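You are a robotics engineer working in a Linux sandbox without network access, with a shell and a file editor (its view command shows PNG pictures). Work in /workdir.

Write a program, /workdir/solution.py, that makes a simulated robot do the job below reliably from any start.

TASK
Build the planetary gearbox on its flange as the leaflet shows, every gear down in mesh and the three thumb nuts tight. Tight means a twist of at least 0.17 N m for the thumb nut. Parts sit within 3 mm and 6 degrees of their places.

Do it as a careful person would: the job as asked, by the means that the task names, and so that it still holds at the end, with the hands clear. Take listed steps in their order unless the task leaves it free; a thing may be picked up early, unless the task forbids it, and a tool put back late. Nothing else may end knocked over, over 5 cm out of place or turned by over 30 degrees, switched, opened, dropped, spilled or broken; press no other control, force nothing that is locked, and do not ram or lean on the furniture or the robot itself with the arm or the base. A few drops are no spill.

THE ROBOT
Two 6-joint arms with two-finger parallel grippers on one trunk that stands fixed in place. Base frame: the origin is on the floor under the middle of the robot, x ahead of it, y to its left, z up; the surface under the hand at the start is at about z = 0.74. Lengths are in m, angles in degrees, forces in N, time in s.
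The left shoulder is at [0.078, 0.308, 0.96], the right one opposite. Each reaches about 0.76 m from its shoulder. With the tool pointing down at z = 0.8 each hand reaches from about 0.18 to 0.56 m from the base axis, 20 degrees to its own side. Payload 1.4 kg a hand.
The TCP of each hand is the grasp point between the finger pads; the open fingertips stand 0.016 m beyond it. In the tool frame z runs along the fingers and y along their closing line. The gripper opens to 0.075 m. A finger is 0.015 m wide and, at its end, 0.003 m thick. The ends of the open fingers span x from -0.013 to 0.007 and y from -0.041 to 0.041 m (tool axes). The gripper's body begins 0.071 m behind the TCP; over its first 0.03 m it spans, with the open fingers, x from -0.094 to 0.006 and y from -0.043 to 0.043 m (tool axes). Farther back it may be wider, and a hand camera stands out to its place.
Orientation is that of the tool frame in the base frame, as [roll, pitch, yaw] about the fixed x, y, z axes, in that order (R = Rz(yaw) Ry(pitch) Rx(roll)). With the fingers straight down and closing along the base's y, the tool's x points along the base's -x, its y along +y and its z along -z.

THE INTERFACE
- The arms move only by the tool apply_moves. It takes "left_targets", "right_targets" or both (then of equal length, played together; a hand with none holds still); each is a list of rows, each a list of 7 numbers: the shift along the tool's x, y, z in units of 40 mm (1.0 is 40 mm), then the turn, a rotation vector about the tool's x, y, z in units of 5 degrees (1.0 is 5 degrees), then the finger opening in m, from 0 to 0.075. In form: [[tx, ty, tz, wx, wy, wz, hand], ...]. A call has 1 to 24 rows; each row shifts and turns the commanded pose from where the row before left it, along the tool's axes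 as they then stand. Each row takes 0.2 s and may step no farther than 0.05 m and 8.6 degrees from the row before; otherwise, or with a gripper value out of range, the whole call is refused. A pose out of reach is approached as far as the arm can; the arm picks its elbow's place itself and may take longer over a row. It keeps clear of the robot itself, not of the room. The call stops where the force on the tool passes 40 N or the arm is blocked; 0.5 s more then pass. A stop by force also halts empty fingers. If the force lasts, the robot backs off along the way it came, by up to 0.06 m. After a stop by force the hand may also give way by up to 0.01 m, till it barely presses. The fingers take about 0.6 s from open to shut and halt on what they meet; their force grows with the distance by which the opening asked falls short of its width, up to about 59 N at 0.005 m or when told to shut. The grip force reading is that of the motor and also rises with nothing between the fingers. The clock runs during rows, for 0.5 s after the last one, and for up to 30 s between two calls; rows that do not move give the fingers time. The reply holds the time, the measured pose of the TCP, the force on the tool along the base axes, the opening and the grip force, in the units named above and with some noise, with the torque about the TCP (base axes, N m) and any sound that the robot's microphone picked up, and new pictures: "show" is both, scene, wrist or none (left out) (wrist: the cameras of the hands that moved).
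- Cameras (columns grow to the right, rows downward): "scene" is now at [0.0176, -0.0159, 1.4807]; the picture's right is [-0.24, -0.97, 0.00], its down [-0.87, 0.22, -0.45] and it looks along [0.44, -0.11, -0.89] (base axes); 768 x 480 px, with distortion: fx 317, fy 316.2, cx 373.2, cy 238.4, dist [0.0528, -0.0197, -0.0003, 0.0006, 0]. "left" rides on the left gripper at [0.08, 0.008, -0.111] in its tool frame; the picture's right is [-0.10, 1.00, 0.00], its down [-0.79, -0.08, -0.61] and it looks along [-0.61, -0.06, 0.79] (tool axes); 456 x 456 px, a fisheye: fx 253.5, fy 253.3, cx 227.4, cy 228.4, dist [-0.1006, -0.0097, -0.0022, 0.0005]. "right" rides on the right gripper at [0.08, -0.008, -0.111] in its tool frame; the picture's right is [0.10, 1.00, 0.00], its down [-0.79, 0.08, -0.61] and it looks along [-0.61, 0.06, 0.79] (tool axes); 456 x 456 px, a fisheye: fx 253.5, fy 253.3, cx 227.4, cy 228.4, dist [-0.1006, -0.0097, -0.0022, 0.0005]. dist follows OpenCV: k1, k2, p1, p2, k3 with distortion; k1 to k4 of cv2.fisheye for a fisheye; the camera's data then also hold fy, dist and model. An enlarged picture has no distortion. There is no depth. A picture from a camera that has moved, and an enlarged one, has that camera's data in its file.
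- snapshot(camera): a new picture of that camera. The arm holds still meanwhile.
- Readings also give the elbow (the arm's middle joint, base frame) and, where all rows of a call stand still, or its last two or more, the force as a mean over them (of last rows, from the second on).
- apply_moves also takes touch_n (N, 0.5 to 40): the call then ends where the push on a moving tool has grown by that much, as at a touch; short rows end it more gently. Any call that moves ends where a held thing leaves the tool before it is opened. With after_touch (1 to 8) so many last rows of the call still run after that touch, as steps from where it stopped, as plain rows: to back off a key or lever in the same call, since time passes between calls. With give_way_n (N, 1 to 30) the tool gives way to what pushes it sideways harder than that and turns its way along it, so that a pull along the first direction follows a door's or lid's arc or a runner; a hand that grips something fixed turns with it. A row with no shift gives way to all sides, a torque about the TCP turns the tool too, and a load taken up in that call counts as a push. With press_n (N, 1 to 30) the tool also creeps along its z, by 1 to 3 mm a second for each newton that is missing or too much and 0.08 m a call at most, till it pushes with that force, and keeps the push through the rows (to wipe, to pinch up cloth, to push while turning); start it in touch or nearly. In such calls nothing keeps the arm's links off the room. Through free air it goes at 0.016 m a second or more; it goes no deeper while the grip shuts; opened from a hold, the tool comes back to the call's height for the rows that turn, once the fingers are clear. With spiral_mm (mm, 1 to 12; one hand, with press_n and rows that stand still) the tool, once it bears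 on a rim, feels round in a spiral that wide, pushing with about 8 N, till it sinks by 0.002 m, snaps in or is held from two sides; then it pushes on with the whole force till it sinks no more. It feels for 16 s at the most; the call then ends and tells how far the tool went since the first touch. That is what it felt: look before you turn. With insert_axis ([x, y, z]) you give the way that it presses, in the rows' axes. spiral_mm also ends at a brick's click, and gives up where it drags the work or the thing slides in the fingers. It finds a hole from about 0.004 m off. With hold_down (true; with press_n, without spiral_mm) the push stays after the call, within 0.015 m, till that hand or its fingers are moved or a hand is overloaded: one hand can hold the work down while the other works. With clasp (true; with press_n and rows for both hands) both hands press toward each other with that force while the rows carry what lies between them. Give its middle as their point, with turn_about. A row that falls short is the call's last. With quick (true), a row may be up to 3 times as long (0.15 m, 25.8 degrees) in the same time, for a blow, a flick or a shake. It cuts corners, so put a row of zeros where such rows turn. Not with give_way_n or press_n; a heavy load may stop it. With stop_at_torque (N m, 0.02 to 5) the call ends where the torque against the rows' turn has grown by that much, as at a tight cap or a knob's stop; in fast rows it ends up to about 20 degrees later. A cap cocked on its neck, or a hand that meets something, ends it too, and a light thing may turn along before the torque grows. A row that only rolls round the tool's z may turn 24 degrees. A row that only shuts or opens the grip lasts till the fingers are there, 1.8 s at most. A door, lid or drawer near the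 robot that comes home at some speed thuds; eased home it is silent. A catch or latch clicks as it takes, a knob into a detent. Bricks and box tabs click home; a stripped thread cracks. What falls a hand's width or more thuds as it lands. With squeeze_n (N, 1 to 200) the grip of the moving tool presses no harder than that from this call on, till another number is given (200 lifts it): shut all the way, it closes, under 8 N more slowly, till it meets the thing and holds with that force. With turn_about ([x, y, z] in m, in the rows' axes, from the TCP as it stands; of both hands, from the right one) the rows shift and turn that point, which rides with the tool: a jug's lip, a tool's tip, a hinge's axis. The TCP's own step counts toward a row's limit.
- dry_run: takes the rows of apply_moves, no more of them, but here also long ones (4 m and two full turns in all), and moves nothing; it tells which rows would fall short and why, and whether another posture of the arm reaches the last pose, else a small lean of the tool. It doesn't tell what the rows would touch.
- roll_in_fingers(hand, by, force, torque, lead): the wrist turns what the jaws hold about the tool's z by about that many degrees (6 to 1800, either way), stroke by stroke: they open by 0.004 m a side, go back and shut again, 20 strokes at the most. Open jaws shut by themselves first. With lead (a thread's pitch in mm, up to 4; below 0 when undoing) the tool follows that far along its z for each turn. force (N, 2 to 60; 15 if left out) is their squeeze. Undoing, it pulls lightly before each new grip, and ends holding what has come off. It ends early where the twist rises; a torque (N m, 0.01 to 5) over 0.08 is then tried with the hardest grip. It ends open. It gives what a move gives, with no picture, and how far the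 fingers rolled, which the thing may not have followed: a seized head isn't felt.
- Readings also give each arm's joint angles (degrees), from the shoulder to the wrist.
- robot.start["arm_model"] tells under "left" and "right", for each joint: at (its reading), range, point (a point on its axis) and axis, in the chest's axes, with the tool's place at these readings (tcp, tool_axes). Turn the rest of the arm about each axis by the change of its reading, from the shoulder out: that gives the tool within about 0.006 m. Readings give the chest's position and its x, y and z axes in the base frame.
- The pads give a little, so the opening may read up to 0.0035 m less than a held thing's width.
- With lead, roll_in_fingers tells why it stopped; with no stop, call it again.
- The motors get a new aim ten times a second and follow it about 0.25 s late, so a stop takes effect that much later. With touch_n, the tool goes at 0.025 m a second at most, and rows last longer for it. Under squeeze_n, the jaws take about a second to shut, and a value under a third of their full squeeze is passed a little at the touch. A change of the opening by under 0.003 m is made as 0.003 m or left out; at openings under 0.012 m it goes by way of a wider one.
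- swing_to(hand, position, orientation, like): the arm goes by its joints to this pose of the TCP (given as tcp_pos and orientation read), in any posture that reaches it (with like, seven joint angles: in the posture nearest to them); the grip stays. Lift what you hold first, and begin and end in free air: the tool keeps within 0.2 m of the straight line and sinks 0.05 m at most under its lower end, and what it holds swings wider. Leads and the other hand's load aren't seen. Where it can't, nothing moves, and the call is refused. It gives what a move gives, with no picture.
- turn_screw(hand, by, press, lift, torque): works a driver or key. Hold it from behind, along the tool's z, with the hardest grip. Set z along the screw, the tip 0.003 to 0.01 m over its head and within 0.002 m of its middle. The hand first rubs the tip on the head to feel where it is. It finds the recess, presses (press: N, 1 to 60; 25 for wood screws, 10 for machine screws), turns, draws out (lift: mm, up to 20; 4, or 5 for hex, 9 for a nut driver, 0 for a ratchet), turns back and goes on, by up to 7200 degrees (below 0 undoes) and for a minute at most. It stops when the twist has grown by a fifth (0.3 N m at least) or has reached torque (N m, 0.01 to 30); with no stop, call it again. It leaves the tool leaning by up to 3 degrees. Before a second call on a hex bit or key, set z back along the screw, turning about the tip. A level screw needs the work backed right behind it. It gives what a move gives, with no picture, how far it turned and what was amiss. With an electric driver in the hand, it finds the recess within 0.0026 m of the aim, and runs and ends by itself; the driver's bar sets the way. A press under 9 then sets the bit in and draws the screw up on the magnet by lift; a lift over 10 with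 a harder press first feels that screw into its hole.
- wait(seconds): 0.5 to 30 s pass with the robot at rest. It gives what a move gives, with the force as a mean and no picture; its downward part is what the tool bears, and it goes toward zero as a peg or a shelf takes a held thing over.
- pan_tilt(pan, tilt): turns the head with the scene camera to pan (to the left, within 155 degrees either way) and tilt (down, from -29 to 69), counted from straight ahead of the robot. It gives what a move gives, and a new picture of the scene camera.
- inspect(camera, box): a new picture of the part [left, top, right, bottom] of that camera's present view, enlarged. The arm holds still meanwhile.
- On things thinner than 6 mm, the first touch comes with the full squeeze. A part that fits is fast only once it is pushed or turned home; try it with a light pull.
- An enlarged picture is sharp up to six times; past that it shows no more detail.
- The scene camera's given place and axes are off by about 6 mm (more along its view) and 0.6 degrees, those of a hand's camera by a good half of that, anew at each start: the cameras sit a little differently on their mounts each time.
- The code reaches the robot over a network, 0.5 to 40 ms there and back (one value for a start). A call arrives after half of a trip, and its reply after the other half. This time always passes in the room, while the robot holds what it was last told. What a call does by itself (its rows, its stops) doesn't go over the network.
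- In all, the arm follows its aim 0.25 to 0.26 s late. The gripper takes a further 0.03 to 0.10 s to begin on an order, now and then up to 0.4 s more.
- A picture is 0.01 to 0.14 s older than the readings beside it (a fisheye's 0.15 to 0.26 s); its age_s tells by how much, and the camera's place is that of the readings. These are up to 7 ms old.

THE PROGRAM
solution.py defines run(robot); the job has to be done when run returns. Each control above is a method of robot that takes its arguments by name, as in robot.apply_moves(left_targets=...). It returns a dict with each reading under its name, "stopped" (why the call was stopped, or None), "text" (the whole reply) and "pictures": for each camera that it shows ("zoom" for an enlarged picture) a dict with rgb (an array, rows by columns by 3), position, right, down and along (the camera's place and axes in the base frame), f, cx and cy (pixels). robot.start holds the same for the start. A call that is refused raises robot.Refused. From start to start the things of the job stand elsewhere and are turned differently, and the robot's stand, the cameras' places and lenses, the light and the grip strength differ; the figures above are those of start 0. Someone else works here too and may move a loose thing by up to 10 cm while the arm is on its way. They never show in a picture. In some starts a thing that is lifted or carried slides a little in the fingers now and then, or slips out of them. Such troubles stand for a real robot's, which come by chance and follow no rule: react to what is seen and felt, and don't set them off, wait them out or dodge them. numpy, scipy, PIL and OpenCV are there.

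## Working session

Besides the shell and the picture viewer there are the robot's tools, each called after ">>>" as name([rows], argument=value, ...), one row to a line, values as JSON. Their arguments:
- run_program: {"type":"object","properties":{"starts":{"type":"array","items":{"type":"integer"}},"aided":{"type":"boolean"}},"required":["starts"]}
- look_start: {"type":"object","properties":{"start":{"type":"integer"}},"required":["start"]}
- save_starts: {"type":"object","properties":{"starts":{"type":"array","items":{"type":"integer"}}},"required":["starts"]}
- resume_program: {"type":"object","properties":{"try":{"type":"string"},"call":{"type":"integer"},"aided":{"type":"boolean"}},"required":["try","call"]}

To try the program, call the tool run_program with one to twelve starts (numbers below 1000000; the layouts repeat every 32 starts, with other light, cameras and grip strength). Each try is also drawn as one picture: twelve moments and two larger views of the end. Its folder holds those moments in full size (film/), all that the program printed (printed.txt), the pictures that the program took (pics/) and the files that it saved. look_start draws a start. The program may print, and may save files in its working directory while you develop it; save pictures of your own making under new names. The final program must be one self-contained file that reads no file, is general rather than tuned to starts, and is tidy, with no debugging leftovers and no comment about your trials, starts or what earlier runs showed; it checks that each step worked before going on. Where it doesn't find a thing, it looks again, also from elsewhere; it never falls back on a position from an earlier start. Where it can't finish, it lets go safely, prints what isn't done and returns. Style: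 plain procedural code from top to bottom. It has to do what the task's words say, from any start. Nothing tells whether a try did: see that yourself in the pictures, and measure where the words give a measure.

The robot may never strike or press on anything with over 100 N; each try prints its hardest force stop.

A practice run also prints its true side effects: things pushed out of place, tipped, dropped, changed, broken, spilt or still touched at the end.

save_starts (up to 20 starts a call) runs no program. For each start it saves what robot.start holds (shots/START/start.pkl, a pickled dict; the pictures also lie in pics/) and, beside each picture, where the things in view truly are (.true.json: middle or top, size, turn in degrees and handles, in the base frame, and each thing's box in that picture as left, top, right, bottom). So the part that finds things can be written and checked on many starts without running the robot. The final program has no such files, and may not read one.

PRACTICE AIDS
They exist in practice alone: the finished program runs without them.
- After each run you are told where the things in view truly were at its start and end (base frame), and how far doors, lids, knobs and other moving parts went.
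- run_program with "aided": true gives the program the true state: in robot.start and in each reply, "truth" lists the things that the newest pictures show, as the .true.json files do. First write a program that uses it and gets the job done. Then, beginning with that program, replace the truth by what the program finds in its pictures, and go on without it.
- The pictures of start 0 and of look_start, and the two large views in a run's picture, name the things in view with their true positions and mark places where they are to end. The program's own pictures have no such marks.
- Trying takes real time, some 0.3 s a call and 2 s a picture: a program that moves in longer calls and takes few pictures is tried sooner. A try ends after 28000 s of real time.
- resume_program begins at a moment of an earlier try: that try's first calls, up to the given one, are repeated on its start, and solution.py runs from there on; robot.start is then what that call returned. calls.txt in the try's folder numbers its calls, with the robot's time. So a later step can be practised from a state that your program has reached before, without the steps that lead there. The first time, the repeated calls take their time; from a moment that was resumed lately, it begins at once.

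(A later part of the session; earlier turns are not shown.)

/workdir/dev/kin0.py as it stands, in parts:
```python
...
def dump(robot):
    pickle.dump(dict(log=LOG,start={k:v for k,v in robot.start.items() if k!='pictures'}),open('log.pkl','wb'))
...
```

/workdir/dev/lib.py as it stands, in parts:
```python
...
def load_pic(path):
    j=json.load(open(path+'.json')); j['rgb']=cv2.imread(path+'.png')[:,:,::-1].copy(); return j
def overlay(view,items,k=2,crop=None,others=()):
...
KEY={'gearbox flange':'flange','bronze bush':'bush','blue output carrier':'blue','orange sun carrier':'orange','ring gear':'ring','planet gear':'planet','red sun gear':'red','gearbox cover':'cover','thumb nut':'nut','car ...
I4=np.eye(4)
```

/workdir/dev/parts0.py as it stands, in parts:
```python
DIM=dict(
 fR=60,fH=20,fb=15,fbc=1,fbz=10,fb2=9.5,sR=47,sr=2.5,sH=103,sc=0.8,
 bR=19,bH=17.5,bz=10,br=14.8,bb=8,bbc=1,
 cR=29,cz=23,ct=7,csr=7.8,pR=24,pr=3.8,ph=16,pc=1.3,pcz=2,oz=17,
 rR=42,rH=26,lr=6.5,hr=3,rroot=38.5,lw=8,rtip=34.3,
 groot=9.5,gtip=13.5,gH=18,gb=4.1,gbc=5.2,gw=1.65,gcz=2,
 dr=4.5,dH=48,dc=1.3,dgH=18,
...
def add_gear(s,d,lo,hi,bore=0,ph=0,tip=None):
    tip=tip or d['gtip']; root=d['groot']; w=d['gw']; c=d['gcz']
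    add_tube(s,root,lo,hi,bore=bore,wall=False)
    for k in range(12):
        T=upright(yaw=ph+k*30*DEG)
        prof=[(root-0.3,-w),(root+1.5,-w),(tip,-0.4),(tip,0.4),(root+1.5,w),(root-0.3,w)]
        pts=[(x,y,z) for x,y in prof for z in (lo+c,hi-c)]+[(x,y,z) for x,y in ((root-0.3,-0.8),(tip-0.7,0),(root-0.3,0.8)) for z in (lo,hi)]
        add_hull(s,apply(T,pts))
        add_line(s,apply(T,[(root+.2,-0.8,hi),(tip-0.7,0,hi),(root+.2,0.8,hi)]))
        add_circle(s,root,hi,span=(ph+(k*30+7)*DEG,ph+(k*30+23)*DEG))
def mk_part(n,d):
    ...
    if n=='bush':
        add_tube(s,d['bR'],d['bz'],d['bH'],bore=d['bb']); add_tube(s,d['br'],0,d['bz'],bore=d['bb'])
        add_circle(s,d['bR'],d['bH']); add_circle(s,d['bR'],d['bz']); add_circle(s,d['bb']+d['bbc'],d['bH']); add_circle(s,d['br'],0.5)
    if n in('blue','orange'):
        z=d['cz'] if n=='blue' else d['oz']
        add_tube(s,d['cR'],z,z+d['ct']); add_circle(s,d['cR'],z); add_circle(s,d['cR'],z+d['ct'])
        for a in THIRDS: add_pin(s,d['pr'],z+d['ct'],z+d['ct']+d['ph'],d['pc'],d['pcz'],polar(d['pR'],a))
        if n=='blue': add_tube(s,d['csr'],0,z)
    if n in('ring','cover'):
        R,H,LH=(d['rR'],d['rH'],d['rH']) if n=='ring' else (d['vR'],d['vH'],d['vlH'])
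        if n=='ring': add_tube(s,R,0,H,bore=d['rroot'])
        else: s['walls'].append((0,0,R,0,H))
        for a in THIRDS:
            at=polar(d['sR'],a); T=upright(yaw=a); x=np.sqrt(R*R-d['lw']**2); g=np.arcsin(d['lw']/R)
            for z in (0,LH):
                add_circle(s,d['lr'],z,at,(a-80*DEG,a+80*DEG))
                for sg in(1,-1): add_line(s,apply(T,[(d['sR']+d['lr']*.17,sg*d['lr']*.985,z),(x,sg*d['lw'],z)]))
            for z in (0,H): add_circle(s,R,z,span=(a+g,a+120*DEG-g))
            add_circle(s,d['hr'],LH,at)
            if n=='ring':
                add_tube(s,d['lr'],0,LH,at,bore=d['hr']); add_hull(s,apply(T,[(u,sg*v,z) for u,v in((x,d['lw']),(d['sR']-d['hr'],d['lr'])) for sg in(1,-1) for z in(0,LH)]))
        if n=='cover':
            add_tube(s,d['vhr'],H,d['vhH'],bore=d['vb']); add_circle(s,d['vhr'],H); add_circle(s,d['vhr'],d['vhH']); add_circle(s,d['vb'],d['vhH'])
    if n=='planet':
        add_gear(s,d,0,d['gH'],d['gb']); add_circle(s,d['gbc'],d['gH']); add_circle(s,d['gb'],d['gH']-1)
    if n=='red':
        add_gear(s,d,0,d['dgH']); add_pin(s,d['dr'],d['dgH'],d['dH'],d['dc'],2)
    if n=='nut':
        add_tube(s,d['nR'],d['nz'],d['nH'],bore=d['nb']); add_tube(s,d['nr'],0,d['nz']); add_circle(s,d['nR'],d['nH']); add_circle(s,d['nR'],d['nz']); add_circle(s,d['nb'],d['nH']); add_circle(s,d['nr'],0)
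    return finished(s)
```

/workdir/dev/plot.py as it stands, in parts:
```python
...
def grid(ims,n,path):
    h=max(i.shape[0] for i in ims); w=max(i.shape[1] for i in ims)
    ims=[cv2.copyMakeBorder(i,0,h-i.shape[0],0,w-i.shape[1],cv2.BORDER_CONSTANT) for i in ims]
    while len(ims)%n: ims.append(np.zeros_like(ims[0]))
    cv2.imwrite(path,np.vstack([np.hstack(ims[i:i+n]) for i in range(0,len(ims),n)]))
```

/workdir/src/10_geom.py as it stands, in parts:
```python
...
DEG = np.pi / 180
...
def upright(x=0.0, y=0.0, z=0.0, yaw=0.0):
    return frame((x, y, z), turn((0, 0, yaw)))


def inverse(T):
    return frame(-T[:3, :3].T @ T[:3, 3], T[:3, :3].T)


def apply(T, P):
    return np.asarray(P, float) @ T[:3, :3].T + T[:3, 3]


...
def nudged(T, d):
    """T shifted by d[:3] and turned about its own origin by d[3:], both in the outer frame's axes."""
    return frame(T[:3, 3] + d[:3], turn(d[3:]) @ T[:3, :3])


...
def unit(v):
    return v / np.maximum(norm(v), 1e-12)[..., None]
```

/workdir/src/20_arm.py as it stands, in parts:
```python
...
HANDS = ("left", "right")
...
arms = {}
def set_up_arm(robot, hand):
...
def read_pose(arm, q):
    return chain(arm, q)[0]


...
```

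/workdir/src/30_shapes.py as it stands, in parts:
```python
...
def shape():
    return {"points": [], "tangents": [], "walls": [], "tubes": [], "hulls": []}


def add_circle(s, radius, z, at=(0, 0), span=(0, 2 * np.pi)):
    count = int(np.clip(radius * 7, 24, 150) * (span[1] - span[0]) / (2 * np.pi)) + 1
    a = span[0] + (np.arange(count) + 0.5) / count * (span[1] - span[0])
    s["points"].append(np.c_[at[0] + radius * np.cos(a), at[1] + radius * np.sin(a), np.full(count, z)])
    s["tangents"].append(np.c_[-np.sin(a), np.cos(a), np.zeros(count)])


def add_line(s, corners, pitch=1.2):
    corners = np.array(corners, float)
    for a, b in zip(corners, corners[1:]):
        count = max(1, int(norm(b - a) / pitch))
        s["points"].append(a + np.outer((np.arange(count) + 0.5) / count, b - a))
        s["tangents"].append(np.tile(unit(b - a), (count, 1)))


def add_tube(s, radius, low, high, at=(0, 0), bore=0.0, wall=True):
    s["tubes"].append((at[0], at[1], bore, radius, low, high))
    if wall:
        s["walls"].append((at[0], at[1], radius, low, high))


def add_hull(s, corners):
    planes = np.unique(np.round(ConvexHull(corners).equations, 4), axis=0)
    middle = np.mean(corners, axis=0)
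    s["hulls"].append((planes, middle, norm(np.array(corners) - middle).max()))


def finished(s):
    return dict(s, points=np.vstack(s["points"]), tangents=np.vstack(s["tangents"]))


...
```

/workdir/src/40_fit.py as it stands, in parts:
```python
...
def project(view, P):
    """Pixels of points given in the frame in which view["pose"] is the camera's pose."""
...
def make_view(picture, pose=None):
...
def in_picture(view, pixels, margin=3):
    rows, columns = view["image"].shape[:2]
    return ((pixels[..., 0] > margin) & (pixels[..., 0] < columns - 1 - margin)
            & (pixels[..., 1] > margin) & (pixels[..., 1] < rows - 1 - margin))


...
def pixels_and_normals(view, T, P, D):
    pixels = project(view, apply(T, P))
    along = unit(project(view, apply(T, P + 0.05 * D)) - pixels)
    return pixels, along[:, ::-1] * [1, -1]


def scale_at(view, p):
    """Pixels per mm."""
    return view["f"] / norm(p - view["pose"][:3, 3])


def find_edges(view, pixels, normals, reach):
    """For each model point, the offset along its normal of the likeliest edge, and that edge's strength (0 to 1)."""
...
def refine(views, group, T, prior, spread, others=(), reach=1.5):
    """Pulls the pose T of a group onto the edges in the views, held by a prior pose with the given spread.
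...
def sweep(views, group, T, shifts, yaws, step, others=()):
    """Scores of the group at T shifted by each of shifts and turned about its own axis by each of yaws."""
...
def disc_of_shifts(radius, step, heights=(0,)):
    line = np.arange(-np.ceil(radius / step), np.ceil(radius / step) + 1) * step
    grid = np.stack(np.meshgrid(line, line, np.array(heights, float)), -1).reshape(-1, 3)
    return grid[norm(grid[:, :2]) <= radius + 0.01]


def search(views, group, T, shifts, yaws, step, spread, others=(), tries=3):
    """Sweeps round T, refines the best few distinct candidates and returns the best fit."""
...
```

>>> run_program(starts=[3,4,6], aided=true)

```text
start 3: the program ran to its end; ended at 325 s after 268 calls; force stops 0; side effects: none; picture: runs/007_start3/film.png
truly, at the start (base frame, m): gearbox flange middle [0.465, 0.041, 0.791], turned 86.0 degrees; bronze bush middle [0.551, 0.349, 0.749], turned -115.0 degrees; blue output carrier middle [0.399, 0.176, 0.763], turned 135.0 degrees; orange sun carrier middle [0.389, -0.371, 0.76], turned -57.0 degrees; ring gear middle [0.558, 0.239, 0.753], turned -72.0 degrees; planet gear middle [0.323, 0.32, 0.749], turned 19.0 degrees; planet gear middle [0.451, 0.491, 0.749], turned -170.0 degrees; planet gear middle [0.3, 0.37, 0.749], turned 83.0 degrees; ring gear middle [0.464, -0.143, 0.753], turned 96.0 degrees; planet gear middle [0.422, -0.24, 0.749], turned -58.0 degrees; planet gear middle [0.368, -0.11, 0.749], turned -172.0 degrees; planet gear middle [0.565, -0.227, 0.749], turned 113.0 degrees; red sun gear middle [0.289, 0.189, 0.764], turned 1.0 degrees; gearbox cover middle [0.309, 0.058, 0.753], turned -74.0 degrees; thumb nut middle [0.622, -0.045, 0.746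], turned 171.0 degrees; thumb nut middle [0.299, -0.135, 0.746], turned -57.0 degrees
truly, at the end (base frame, m): gearbox flange middle [0.465, 0.041, 0.791], turned 86.0 degrees; bronze bush middle [0.551, 0.349, 0.749], turned -115.0 degrees; blue output carrier middle [0.399, 0.176, 0.763], turned 135.0 degrees; orange sun carrier middle [0.389, -0.371, 0.76], turned -57.0 degrees; ring gear middle [0.558, 0.239, 0.753], turned -72.0 degrees; planet gear middle [0.323, 0.32, 0.749], turned 19.0 degrees; planet gear middle [0.451, 0.491, 0.749], turned -170.0 degrees; planet gear middle [0.3, 0.37, 0.749], turned 83.0 degrees; ring gear middle [0.464, -0.143, 0.753], turned 96.0 degrees; planet gear middle [0.422, -0.24, 0.749], turned -58.0 degrees; planet gear middle [0.368, -0.11, 0.749], turned -172.0 degrees; planet gear middle [0.565, -0.227, 0.749], turned 113.0 degrees; red sun gear middle [0.289, 0.189, 0.764], turned 1.0 degrees; gearbox cover middle [0.309, 0.058, 0.753], turned -74.0 degrees; thumb nut middle [0.622, -0.045, 0.746], turned 171.0 degrees; thumb nut middle [0.299, -0.135, 0.746], turned -57.0 degrees

start 4: the program ran to its end; ended at 321 s after 268 calls; force stops 0; side effects: none; picture: runs/007_start4/film.png
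truly, at the start (base frame, m): gearbox flange middle [0.474, 0.05, 0.791], turned -90.0 degrees; bronze bush middle [0.319, 0.181, 0.749], turned 111.0 degrees; blue output carrier middle [0.405, 0.417, 0.763], turned 163.0 degrees; orange sun carrier middle [0.498, -0.269, 0.76], turned 116.0 degrees; ring gear middle [0.455, 0.199, 0.753], turned 166.0 degrees; planet gear middle [0.403, 0.308, 0.749], turned -143.0 degrees; planet gear middle [0.571, 0.294, 0.749], turned -94.0 degrees; planet gear middle [0.616, 0.111, 0.749], turned -50.0 degrees; ring gear middle [0.541, -0.099, 0.753], turned 127.0 degrees; planet gear middle [0.369, -0.327, 0.749], turned 131.0 degrees; planet gear middle [0.34, -0.086, 0.749], turned -141.0 degrees; planet gear middle [0.391, -0.167, 0.749], turned 152.0 degrees; red sun gear middle [0.353, -0.268, 0.764], turned -170.0 degrees; gearbox cover middle [0.307, 0.025, 0.753], turned -88.0 degrees; thumb nut middle [0.535, -0.366, 0.746], turned -164.0 degrees; thumb nut middle [0.649, -0.256, 0.746], turned -118.0 degrees
truly, at the end (base frame, m): gearbox flange middle [0.474, 0.05, 0.791], turned -90.0 degrees; bronze bush middle [0.319, 0.181, 0.749], turned 111.0 degrees; blue output carrier middle [0.405, 0.417, 0.763], turned 163.0 degrees; orange sun carrier middle [0.498, -0.269, 0.76], turned 116.0 degrees; ring gear middle [0.455, 0.199, 0.753], turned 166.0 degrees; planet gear middle [0.403, 0.308, 0.749], turned -143.0 degrees; planet gear middle [0.571, 0.294, 0.749], turned -94.0 degrees; planet gear middle [0.616, 0.111, 0.749], turned -50.0 degrees; ring gear middle [0.541, -0.099, 0.753], turned 127.0 degrees; planet gear middle [0.369, -0.327, 0.749], turned 131.0 degrees; planet gear middle [0.34, -0.086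, 0.749], turned -141.0 degrees; planet gear middle [0.391, -0.167, 0.749], turned 152.0 degrees; red sun gear middle [0.353, -0.268, 0.764], turned -170.0 degrees; gearbox cover middle [0.307, 0.025, 0.753], turned -88.0 degrees; thumb nut middle [0.535, -0.366, 0.746], turned -164.0 degrees; thumb nut middle [0.649, -0.256, 0.746], turned -118.0 degrees

start 6: the program ran to its end; ended at 329 s after 268 calls; force stops 0; side effects: none; picture: runs/007_start6/film.png
truly, at the start (base frame, m): gearbox flange middle [0.504, 0.058, 0.791], turned -70.0 degrees; bronze bush middle [0.39, 0.184, 0.749], turned -66.0 degrees; blue output carrier middle [0.553, 0.419, 0.763], turned 128.0 degrees; orange sun carrier middle [0.305, -0.325, 0.76], turned -93.0 degrees; ring gear middle [0.505, 0.229, 0.753], turned -84.0 degrees; planet gear middle [0.288, 0.215, 0.749], turned 155.0 degrees; planet gear middle [0.284, 0.157, 0.749], turned 102.0 degrees; planet gear middle [0.408, 0.452, 0.749], turned -2.0 degrees; ring gear middle [0.501, -0.128, 0.753], turned -90.0 degrees; planet gear middle [0.418, -0.134, 0.749], turned -99.0 degrees; red sun gear middle [0.343, -0.124, 0.764], turned 124.0 degrees; gearbox cover middle [0.33, 0.061, 0.753], turned -93.0 degrees; thumb nut middle [0.394, -0.067, 0.746], turned -86.0 degrees; thumb nut middle [0.326, -0.058, 0.746], turned -14.0 degrees; thumb nut middle [0.428, -0.326, 0.746], turned 81.0 degrees; carrier holder middle [0.344, 0.255, 0.753], turned -90.0 degrees
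truly, at the end (base frame, m): gearbox flange middle [0.504, 0.058, 0.791], turned -70.0 degrees; bronze bush middle [0.39, 0.184, 0.749], turned -66.0 degrees; blue output carrier middle [0.553, 0.419, 0.763], turned 128.0 degrees; orange sun carrier middle [0.305, -0.325, 0.76], turned -93.0 degrees; ring gear middle [0.505, 0.229, 0.753], turned -84.0 degrees; planet gear middle [0.288, 0.215, 0.749], turned 155.0 degrees; planet gear middle [0.284, 0.157, 0.749], turned 102.0 degrees; planet gear middle [0.408, 0.452, 0.749], turned -2.0 degrees; ring gear middle [0.501, -0.128, 0.753], turned -90.0 degrees; planet gear middle [0.616, -0.357, 0.749], turned 86.0 degrees; planet gear middle [0.418, -0.134, 0.749], turned -99.0 degrees; planet gear middle [0.561, -0.324, 0.749], turned -167.0 degrees; red sun gear middle [0.343, -0.124, 0.764], turned 124.0 degrees; gearbox cover middle [0.33, 0.061, 0.753], turned -93.0 degrees; thumb nut middle [0.394, -0.067, 0.746], turned -86.0 degrees; thumb nut middle [0.326, -0.058, 0.746], turned -14.0 degrees
```

```bash
cd /workdir; ls runs; ls runs/007_start3/pics | head -12; ls runs/007_start3/pics | wc -l; df -h /workdir | tail -1
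```

```text
001_start0
003_start0
004_start0
004_start1
005_start0
006_start0
007_start3
007_start4
007_start6
000_left.json
000_left.png
000_right.json
000_right.png
000_scene.json
000_scene.png
007_zoom.json
007_zoom.png
008_zoom.json
008_zoom.png
009_zoom.json
009_zoom.png
286
/dev/vda        252G  1.6G   80G   2% /
```

```bash
cd /workdir; cat >> dev/lib.py <<'EOF'
def load_run(R):
    if not R.startswith('/'): R=sorted(glob.glob('/workdir/runs/'+R+'*'))[-1]
    d=pickle.load(open(R+'/log.pkl','rb')); files=[f[:-4] for f in sorted(glob.glob(R+'/pics/*.png'),key=lambda f:int(os.path.basename(f).split('_')[0])) if not os.path.basename(f).startswith('000')]
    pics=[e for e in d['log'] if e.get('kind')=='pic']
    for e,f in zip(pics,files): e['file']=f
    d['pics']=pics; d['dir']=R; d['nfiles']=len(files)
    return d
class FakeRobot:
    def __init__(s,start): s.start=start
def truthT(t): return upright(t['centre'][0]*1000,t['centre'][1]*1000,740,t['yaw']*DEG)
EOF
cat > /tmp/a.py <<'EOF'
exec(open('dev/lib.py').read())
d=load_run('007_start3'); print(len(d['pics']),d['nfiles'])
P=[e for e in d['pics'] if e['tag']=='cal' and e['idx']!=0]
F=[e for e in d['pics'] if e['tag']=='finger']
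S=[e for e in d['pics'] if e['tag']=='scene']
def cr(f,k=1.0):
    im=cv2.imread(f+'.png'); h,w=im.shape[:2]; r=int(h/2/k); return cv2.resize(im[h//2-r:h//2+r,w//2-r:w//2+r],(456,456),interpolation=cv2.INTER_CUBIC)
grid([cr(P[0]['file'],1.2),cr(P[20]['file'],1.2),cr(S[13]['file'],1.2),cr(F[0]['file']),cr(F[4]['file']),cr(F[7]['file'])],3,'/tmp/p.png')
EOF
python3 /tmp/a.py
```

```text
140 140
```

View /tmp/p.png

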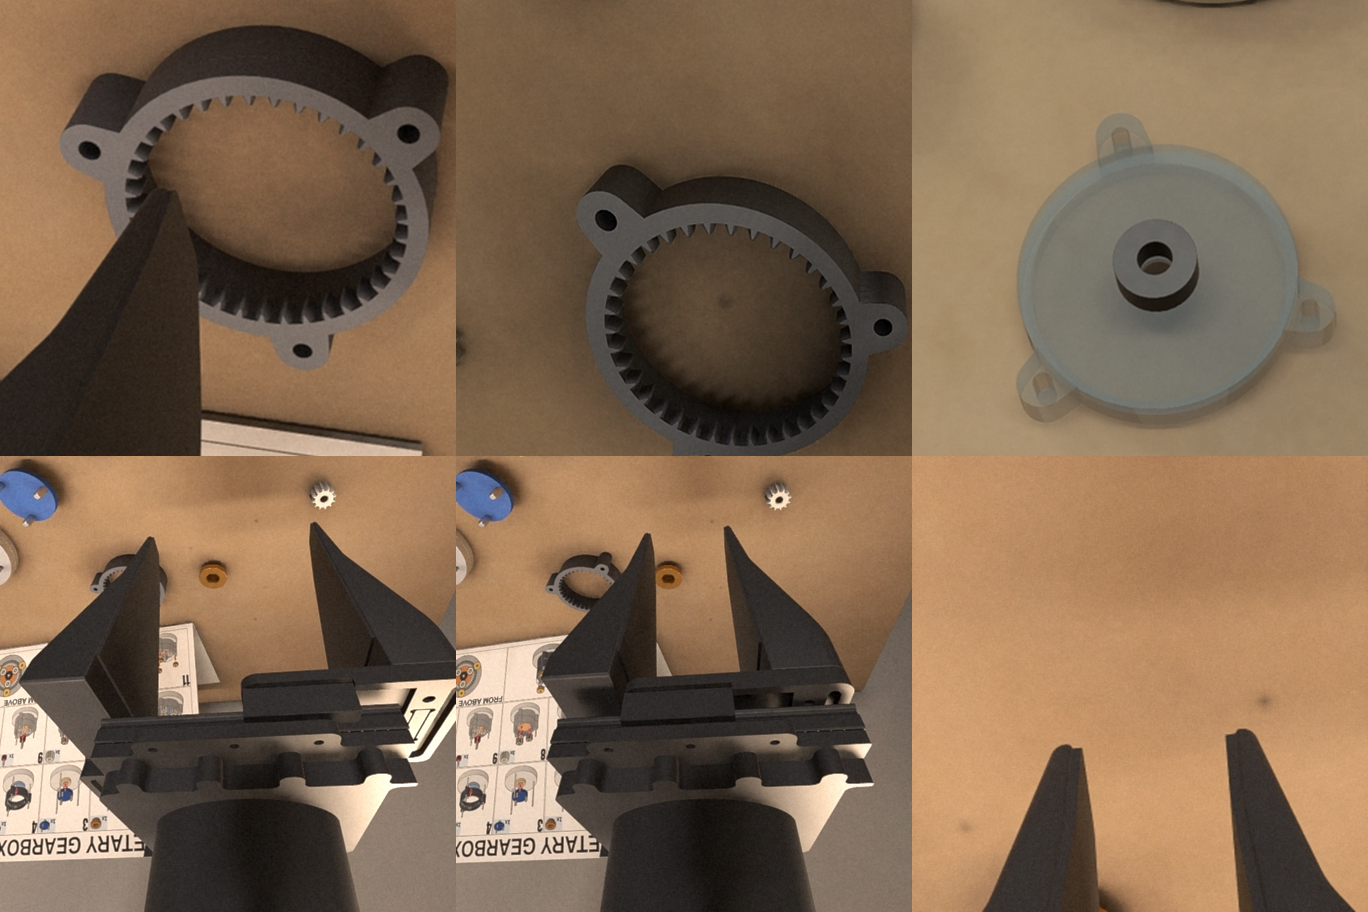

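```bash
cd /workdir; cat > dev/ba.py <<'EOF'
# generic bundle adjustment of edge models: fn(params,k) -> (P,D) in camera-pose frame for view k
def bundle(views,fn,x,x0,sig,uses,vis,reaches,eps=None):
    for reach in reaches:
        H=np.diag(1/sig**2); b=(x0-x)/sig**2; sup=[]
        for k,v in enumerate(views):
            P,D=fn(x,k); m=vis(x,k,P); 
            if m.sum()<10: sup.append(0); continue
            px,n=pixels_and_normals(v,I4,P[m],D[m]); w=max(2,reach*scale_at(v,P[m].mean(0)))
            miss,st=find_edges(v,px,n,w); J=np.zeros((m.sum(),len(uses[k])))
            for c,j in enumerate(uses[k]):
                for e in (1e-3,-1e-3,1e-5):
                    y=x.copy(); y[j]+=e; Q=fn(y,k)[0]
                    if len(Q)==len(P): J[:,c]=((project(v,Q[m])-px)*n).sum(1)/e; break
            wt=st/(1+(miss/(0.35*w))**2)**2/(0.5*w)**2
            H[np.ix_(uses[k],uses[k])]+=J.T@(J*wt[:,None]); b[uses[k]]+=J.T@(wt*miss)
            sup.append(np.mean(np.minimum(2*st,1)*np.exp(-.5*(miss/.9)**2)))
        x=x+np.linalg.solve(H,b)
    return x,np.sqrt(np.diag(np.linalg.inv(H))),np.array(sup)
SC=np.array([1,1,1,DEG,DEG,DEG])
EOF
cat > /tmp/a.py <<'EOF'
exec(open('dev/lib.py').read()); exec(open('dev/ba.py').read())
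Z=np.array([16,11,6,0,-8,-16,-26,-36.])
xb=np.array([-3.5,-8.5,-13,-19,-26,-34,-44,-56]); th=np.array([2.5,3,3.5,4.5,7.5,11,15.5,20]); xf=np.array([6.5,6.5]); yi=np.zeros(len(Z))
views=[];grp=[];W=[]
for s in (3,4,6):
    d=load_run(f'007_start{s}')
    for h in HANDS: set_up_arm(FakeRobot(d['start']),h)
    for e in d['pics']:
        if e['tag']=='finger':
            h=e['camera']; views.append(make_view(load_pic(e['file']),arms[h]['mount'])); grp.append((3,4,6).index(s)*2+HANDS.index(h)); W.append(e['width'][h])
print(arms['left']['mount'],W[:8])
n=len(Z); N=2*n+2
def fn(x,k):
    s=shape(); f=np.interp(Z,[-36,16],x[2*n:2*n+2][::-1])
    for sg in(1,-1):
        for X,Y in((x[:n],0*Z),(f,x[n:2*n]),(f,0*Z)):
            C=np.c_[X,sg*(W[k]/2+Y),Z]
            for a,b in zip(C,C[1:]):
                t=(np.arange(8)+.5)/8; s['points'].append(a+np.outer(t,b-a)); s['tangents'].append(np.tile(unit(b-a),(8,1)))
        t=np.linspace(.6,1.9,6); s['points'].append(np.c_[t*0+f[0]-.7,sg*(W[k]/2+t),t*0+16]); s['tangents'].append(np.tile([0,1.,0],(6,1)))
    s=finished(s); T=nudged(I4,x[N+6*grp[k]:N+6*grp[k]+6]*SC)
    return apply(T,s['points']),s['tangents']@T[:3,:3].T
x0=np.r_[xb,th,xf,np.zeros(36)]; sig=np.r_[[3]*n,[2]*n,.01,1,np.tile([4,4,4,.3,.3,.3],6)]
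x=x0.copy()
for g in range(6):
    ks=[k for k in range(len(views)) if grp[k]==g and k%8 in(0,4)]; sh=np.stack(np.meshgrid(*[np.arange(-9,9.1,1)]*3),-1).reshape(-1,3); sc=0
    for k in ks:
        P,D=fn(x0,k); sc=sc+sweep([views[k]],[(dict(shape(),points=P,tangents=D),I4)],I4,sh,[0],1.5)[0]
    x[N+6*g:N+6*g+3]=sh[sc.argmax()]
uses=[list(range(N))+list(range(N+6*g,N+6*g+6)) for g in grp]
x,sd,sup=bundle(views,fn,x,x0,sig,uses,lambda x,k,P:in_picture(views[k],project(views[k],P)),[2,2,1.5,1.5,1,1,1,.7,.7,.5,.5,.4,.3,.3,.2,.2])
print(x[:n],x[n:2*n],x[2*n:N]);print(sd[:N]);print(x[N:].reshape(-1,6),sd[N:N+6]); print(sup)
ims=[]
for k in (0,4,7,11,13,47):
    P,D=fn(x,k); ims.append(overlay(views[k],[([(dict(shape(),points=P,tangents=D),I4)],I4)],crop=450))
grid(ims,3,'/tmp/p.png')
EOF
python3 /tmp/a.py
```

```text
[[  -0.1    -0.79   -0.61   80.72]
 [   1.     -0.08   -0.06    8.75]
 [  -0.     -0.61    0.79 -110.83]
 [   0.      0.      0.      1.  ]] [75.0, 75.0, 55.0, 55.0, 35.0, 35.0, 15.0, 15.0]
[  2.88  -7.47 -11.62 -16.91 -21.46 -26.61 -32.39 -50.19] [ 2.47  3.55  4.25  5.18  6.29  7.83 11.77 15.31] [6.5  8.65]
[0.47 0.19 0.16 0.15 0.16 0.19 0.26 1.04 0.03 0.02 0.02 0.02 0.03 0.04 0.08 0.1  0.01 0.14]
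[[-2.44  1.92  3.29  0.05 -0.31 -0.24]
 [-6.16 -2.19 -2.95  0.08 -0.39 -0.03]
 [ 2.62  0.05 -0.56  0.01  0.1   0.15]
 [ 2.22  1.56  4.66 -0.45  0.15 -0.18]
 [ 2.87  1.85  1.29  0.04  0.06 -0.23]
 [ 0.36  0.2   1.27 -0.59 -0.22  0.27]] [0.06 0.01 0.1  0.04 0.13 0.04]
[0.75 0.75 0.73 0.71 0.71 0.67 0.74 0.62 0.79 0.76 0.79 0.74 0.73 0.69 0.69 0.69 0.77 0.75 0.75 0.72 0.71 0.66 0.73 0.62 0.79 0.75 0.77 0.71 0.72 0.67 0.72 0.55 0.76 0.71 0.73 0.67 0.7  0.66 0.73
 0.64 0.77 0.75 0.77 0.72 0.74 0.69 0.74 0.62]
```

View /tmp/p.png

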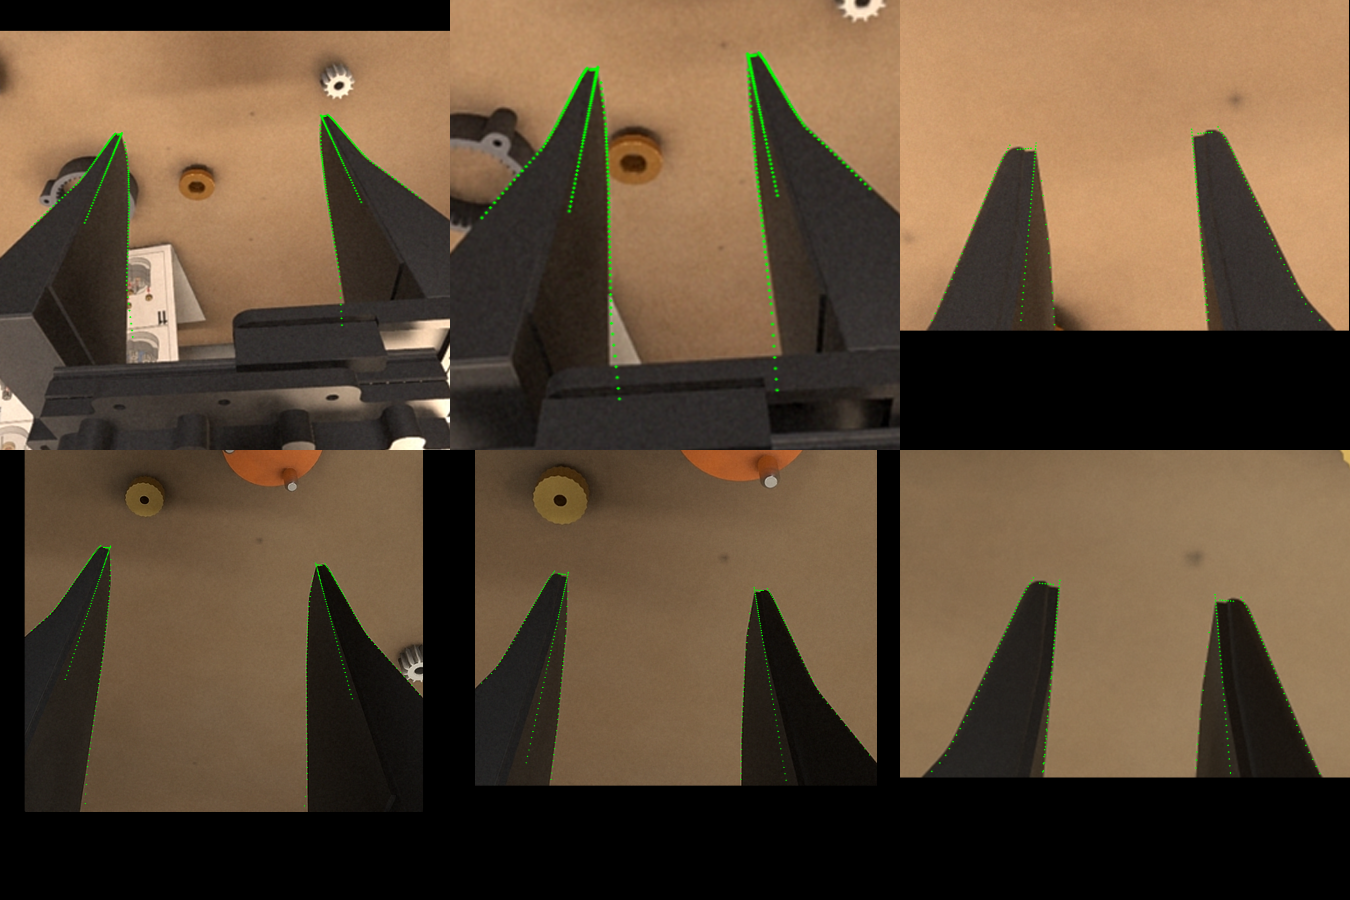

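```bash
cd /workdir; python3 - <<'EOF'
s=open('/tmp/a.py').read()
s=s.replace("N=2*n+2","N=2*n+4")
s=s.replace("for X,Y in((x[:n],0*Z),(f,x[n:2*n]),(f,0*Z)):","yi=np.interp(Z,[-36,16],x[2*n+2:2*n+4][::-1])\n        for X,Y in((x[:n],yi),(f,x[n:2*n]),(f,yi)):")
s=s.replace("x0=np.r_[xb,th,xf,np.zeros(36)]; sig=np.r_[[3]*n,[2]*n,.01,1,","x0=np.r_[xb,th,xf,0,1.5,np.zeros(36)]; sig=np.r_[.3,[3]*(n-1),[2]*n,.01,1,.3,2,")
s=s.replace("th=np.array([2.5,3,3.5,4.5,7.5,11,15.5,20])","th=np.array([2.5,3.5,4.3,5.2,6.3,7.8,11.8,15.3])").replace("xb=np.array([-3.5,-8.5,-13,-19,-26,-34,-44,-56])","xb=np.array([-2.5,-8.5,-13,-19,-26,-34,-44,-56])")
open('/tmp/a.py','w').write(s)
EOF
python3 /tmp/a.py | tail -12
```

```text
 [  -0.     -0.61    0.79 -110.83]
 [   0.      0.      0.      1.  ]] [75.0, 75.0, 55.0, 55.0, 35.0, 35.0, 15.0, 15.0]
[ -1.56  -4.82 -12.02 -18.7  -25.3  -31.94 -40.35 -49.08] [ 2.48  3.61  4.39  5.44  6.69  8.74 12.95 16.92] [ 6.5   7.23 -0.5   2.02]
[0.23 0.16 0.18 0.16 0.17 0.2  0.25 0.34 0.03 0.02 0.02 0.02 0.02 0.04 0.07 0.08 0.01 0.14 0.01 0.02]
[[-2.36  1.93  3.14  0.07 -0.23 -0.13]
 [-6.13 -2.21 -3.07  0.06 -0.21 -0.16]
 [ 2.69  0.04 -0.7   0.    0.11  0.24]
 [ 2.28  1.58  4.52 -0.25  0.11 -0.22]
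 [ 2.96  1.85  1.07  0.02  0.15 -0.14]
 [ 0.42  0.17  1.11 -0.52 -0.14  0.14]] [0.06 0.01 0.1  0.03 0.13 0.03]
[0.84 0.88 0.85 0.83 0.88 0.77 0.84 0.5  0.88 0.88 0.94 0.85 0.92 0.75 0.88 0.49 0.9  0.89 0.91 0.86 0.89 0.77 0.85 0.47 0.93 0.91 0.91 0.85 0.89 0.76 0.85 0.54 0.87 0.88 0.88 0.82 0.87 0.72 0.85
 0.5  0.87 0.87 0.92 0.85 0.9  0.72 0.86 0.49]
```

View /tmp/p.png

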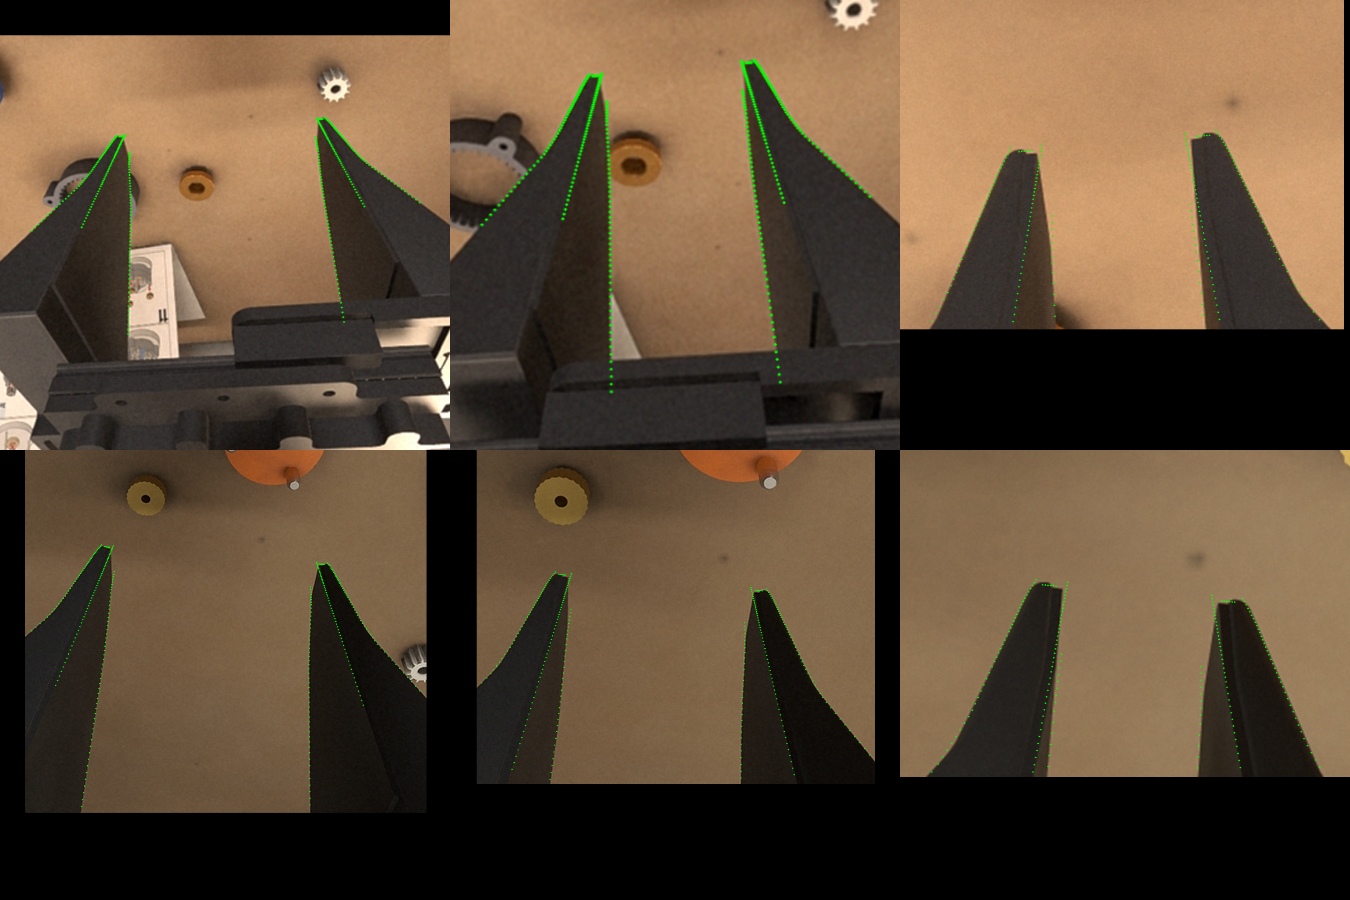

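```bash
cd /workdir; python3 - <<'EOF'
s=open('/tmp/a.py').read()
s=s.replace("N=2*n+4","N=3*n+2")
s=s.replace("yi=np.interp(Z,[-36,16],x[2*n+2:2*n+4][::-1])","yi=x[2*n+2:N]")
s=s.replace("xf,0,1.5,np.zeros(36)]","xf,[0,0,0,.2,.6,1,1.5,2],np.zeros(36)]").replace(".01,1,.3,2,",".01,1,[.3]*n,")
s=s.replace("Z=np.array([16,11,6,0,-8,-16,-26,-36.])","Z=np.array([16,11,6,0,-8,-14,-24,-36.])")
open('/tmp/a.py','w').write(s)
EOF
python3 /tmp/a.py | tail -10; cp /tmp/a.py dev/fit_finger.py
```

```text
[ -2.16  -8.07 -12.57 -17.85 -25.11 -30.38 -39.27 -49.95] [ 2.4   3.56  4.37  5.42  6.73  8.06 12.25 17.13] [ 6.5   6.94 -0.02  0.02  0.04  0.07  0.57  0.92  1.5   2.17]
[0.23 0.2  0.17 0.17 0.18 0.2  0.25 0.35 0.03 0.02 0.02 0.02 0.02 0.03 0.06 0.08 0.01 0.13 0.02 0.01 0.01 0.01 0.01 0.02 0.02 0.03]
[[-2.18  1.93  2.9   0.07 -0.26 -0.14]
 [-5.93 -2.2  -3.34  0.06 -0.2  -0.12]
 [ 2.88  0.05 -0.96  0.    0.09  0.24]
 [ 2.49  1.61  4.28 -0.25  0.14 -0.16]
 [ 3.12  1.85  0.88  0.02  0.14 -0.15]
 [ 0.61  0.2   0.89 -0.54 -0.12  0.21]] [0.06 0.01 0.1  0.03 0.13 0.03]
[0.85 0.89 0.83 0.88 0.89 0.89 0.88 0.74 0.89 0.91 0.94 0.93 0.94 0.92 0.91 0.73 0.9  0.92 0.9  0.92 0.9  0.91 0.89 0.76 0.93 0.94 0.92 0.91 0.91 0.91 0.88 0.77 0.88 0.91 0.87 0.86 0.87 0.85 0.88
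 0.78 0.87 0.9  0.93 0.91 0.91 0.86 0.89 0.78]
```

```bash
cd /workdir
cat >> src/30_shapes.py <<'EOF'


FINGER = np.array([  # height along the tool, back edge, front edge, inner face, outer face
    [16, -2.2, 6.5, 0, 2.4], [11, -8.1, 6.55, 0, 3.56], [6, -12.6, 6.6, 0, 4.37], [0, -17.9, 6.65, 0.07, 5.42],
    [-8, -25.1, 6.7, 0.57, 6.73], [-14, -30.4, 6.75, 0.92, 8.06], [-24, -39.3, 6.85, 1.5, 12.25],
    [-36, -50, 6.95, 2.17, 17.13], [-52, -72, 7, 3, 24], [-64, -94, 7, 3, 25]])


def gripper_shape(width):
    s = shape()
    for side in (1, -1):
        corners = np.array([[(x, side * (width / 2 + y), z) for x in (back, front) for y in (inner, outer)]
                            for z, back, front, inner, outer in FINGER])
        for k in (0, 2, 3):
            add_line(s, corners[:8, k], 0.8)
        add_line(s, [(5.8, side * (width / 2 + y), 16) for y in (0.5, 2.0)], 0.25)
        for first, last in ((0, 3), (3, 5), (5, 7), (7, 9)):
            add_hull(s, corners[first:last + 1].reshape(-1, 3))
    add_hull(s, [(x, y, z) for x in (-94, 8) for y in (-48, 48) for z in (-62, -100)])
    return finished(s)
EOF
python3 - <<'EOF'
s=open('dev/parts0.py').read()
s=s.replace("        if n=='cover':\n","""        if n=='ring':
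            add_tube(s,R-1,14,H-2,bore=35.5,wall=False)
            for k in range(36):
                a=(k*10+d['rph'])*DEG; add_line(s,apply(upright(yaw=a),[(d['rroot']-.2,-d['rtw'],H),(d['rtip'],0,H),(d['rroot']-.2,d['rtw'],H)]),1.4); add_circle(s,d['rroot'],H,span=(a+2.5*DEG,a+7.5*DEG))
        if n=='cover':
""")
s=s.replace("rtip=34.3,","rtip=35,rph=0.01,rtw=0.9,gtw=.8,gtt=12.8,sRr=47,sRc=47,vhole=3,vlr=6.5,vlw=8,")
s=s.replace("(root+.2,-0.8,hi),(tip-0.7,0,hi),(root+.2,0.8,hi)","(root+.2,-d['gtw'],hi),(d['gtt'],0,hi),(root+.2,d['gtw'],hi)")
s=s.replace("    if n in('ring','cover'):\n","    if n in('ring','cover'):\n        d=dict(d,sR=d['sRr']) if n=='ring' else dict(d,sR=d['sRc'],hr=d['vhole'],lr=d['vlr'],lw=d['vlw'])\n")
s=s.replace("add_hull(s,apply(T,pts))","HULL and add_hull(s,apply(T,pts))").replace("; add_hull(s,apply(T,[(u","; HULL and add_hull(s,apply(T,[(u")
s="HULL=True\n"+s.replace("sR=47,sr=2.5","sR=49,sr=2.5").replace("sRr=47,sRc=47","sRr=49,sRc=49").replace("hr=3,","hr=2.8,").replace("gb=4.1","gb=4.2").replace("pr=3.8","pr=4").replace("ct=7,","ct=7.5,").replace("bH=17.5","bH=17.6")
s=s.replace("add_circle(s,d['gb'],d['gH']-1)","add_circle(s,d['gb'],d['gH']-d['gbz'])").replace("gw=1.65,","gw=1.65,gbz=1,")
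open('dev/parts0.py','w').write(s)
EOF
cat > /tmp/a.py <<'EOF'
exec(open('dev/lib.py').read()); exec(open('dev/parts0.py').read()); exec(open('dev/ba.py').read())
MO={(3,'left'):[-2.18,1.93,2.9,.07,-.26,-.14],(3,'right'):[-5.93,-2.2,-3.34,.06,-.2,-.12],(4,'left'):[2.88,.05,-.96,0,.09,.24],(4,'right'):[2.49,1.61,4.28,-.25,.14,-.16],(6,'left'):[3.12,1.85,.88,.02,.14,-.15],(6,'right'):[.61,.2,.89,-.54,-.12,.21]}
out=[]; G=gripper_shape(75); M={n:mk_part(n,DIM) for n in 'flange bush blue orange ring cover planet red nut'.split()}
for s in (3,4,6):
    d=load_run(f'007_start{s}'); tr=d['start']['truth']
    for h in HANDS:
        set_up_arm(FakeRobot(d['start']),h); arms[h]['mount']=inverse(nudged(I4,np.array(MO[s,h])*SC))@arms[h]['mount']
    for e in d['pics']:
        if e['tag']=='finger': continue
        t=tr[e['idx']]; n=KEY[t['name']]
        if n=='holder': continue
        v=make_view(load_pic(e['file'])); T=truthT(t); g=[(M[n],I4)]
        if e['tag']=='scene':
            F,sup,C=search([v],g,T,disc_of_shifts(26,1.5),np.arange(0,30,5)*DEG if n in('planet','red') else [0],1.5,[20,20,.5,.005,.005,.1],tries=4)
        else:
            h=e['camera']; tool=read_pose(arms[h],e['q'][h]); v['pose']=tool@arms[h]['mount']; v['blockers']=[(G,tool,1.0)]
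            F,sup,C=search([v],g,T,disc_of_shifts(30,3,(-15,-10,-5,0,5,10,15)),np.array([-4,0,4])*DEG,3,[20,20,20,.06,.06,.1],tries=5)
            F,sup,C=refine([v],g,F,F,[20,20,20,.06,.06,.1],reach=4)
        out.append(dict(s=s,n=n,e={k:e[k] for k in e if k!='truth'},T=T,F=F,sup=sup,pose=v['pose'],blk=v['blockers']))
    print(s,np.array([o['sup'] for o in out if o['s']==s]))
pickle.dump(out,open('/tmp/fits2.pkl','wb'))
EOF
time python3 /tmp/a.py
```

```text
3 [0.44 0.45 0.55 0.58 0.38 0.73 0.77 0.74 0.38 0.73 0.68 0.74 0.62 0.4  0.6  0.67 0.72 0.77 0.76 0.8  0.75 0.73 0.76 0.83 0.76 0.68 0.76 0.74 0.66 0.74 0.75 0.74 0.74 0.74 0.74 0.75 0.74 0.74 0.75
 0.74 0.66 0.76 0.76 0.75 0.8  0.74 0.74 0.74 0.72 0.69 0.77 0.71 0.72 0.75 0.47 0.43 0.43 0.38 0.46 0.48 0.38 0.41 0.42 0.51 0.51 0.46 0.48 0.42 0.38 0.38 0.8  0.81 0.76 0.86 0.8  0.77 0.83 0.82
 0.75 0.8  0.76 0.75 0.76 0.75 0.74 0.73 0.74 0.75 0.76 0.75 0.76 0.76 0.75 0.73 0.73 0.74 0.86 0.77 0.73 0.82 0.72 0.8  0.77 0.71 0.72 0.79 0.74 0.8  0.49 0.48 0.49 0.45 0.45 0.48 0.42 0.43 0.46
 0.52 0.47 0.47 0.35 0.5  0.51 0.48]
4 [0.55 0.76 0.62 0.64 0.46 0.55 0.57 0.56 0.47 0.58 0.48 0.48 0.59 0.4  0.87 0.91 0.72 0.74 0.76 0.77 0.73 0.76 0.77 0.85 0.77 0.69 0.73 0.74 0.78 0.65 0.69 0.69 0.69 0.68 0.54 0.68 0.67 0.66 0.66
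 0.68 0.73 0.59 0.79 0.68 0.87 0.8  0.56 0.73 0.75 0.71 0.7  0.77 0.72 0.74 0.46 0.39 0.43 0.45 0.44 0.43 0.38 0.39 0.46 0.44 0.4  0.38 0.45 0.47 0.41 0.45 0.71 0.8  0.74 0.73 0.77 0.82 0.86 0.77
 0.72 0.73 0.75 0.78 0.76 0.87 0.86 0.85 0.86 0.87 0.88 0.87 0.87 0.86 0.86 0.86 0.78 0.73 0.8  0.77 0.75 0.75 0.75 0.76 0.74 0.75 0.77 0.76 0.73 0.8  0.37 0.44 0.35 0.43 0.44 0.48 0.46 0.43 0.45
 0.39 0.44 0.44 0.4  0.48 0.44 0.42]
6 [0.6  0.79 0.88 0.69 0.38 0.62 0.61 0.69 0.4  0.68 0.61 0.38 0.88 0.87 0.87 0.75 0.76 0.6  0.76 0.72 0.77 0.48 0.78 0.7  0.72 0.73 0.48 0.75 0.67 0.68 0.66 0.66 0.51 0.67 0.66 0.67 0.67 0.61 0.66
 0.76 0.69 0.75 0.73 0.69 0.76 0.67 0.71 0.5  0.69 0.51 0.78 0.75 0.73 0.35 0.37 0.42 0.36 0.41 0.45 0.32 0.36 0.36 0.35 0.45 0.47 0.38 0.37 0.48 0.38 0.76 0.78 0.73 0.75 0.76 0.78 0.78 0.78 0.77
 0.7  0.75 0.75 0.77 0.74 0.76 0.75 0.75 0.76 0.76 0.74 0.74 0.74 0.76 0.76 0.76 0.72 0.74 0.74 0.77 0.74 0.77 0.78 0.75 0.76 0.77 0.73 0.78 0.77 0.55 0.37 0.44 0.45 0.41 0.41 0.41 0.45 0.41 0.44
 0.41 0.45 0.39 0.45 0.43 0.43]
real	1m29.589s
user	1m23.827s
sys	0m5.577s
```

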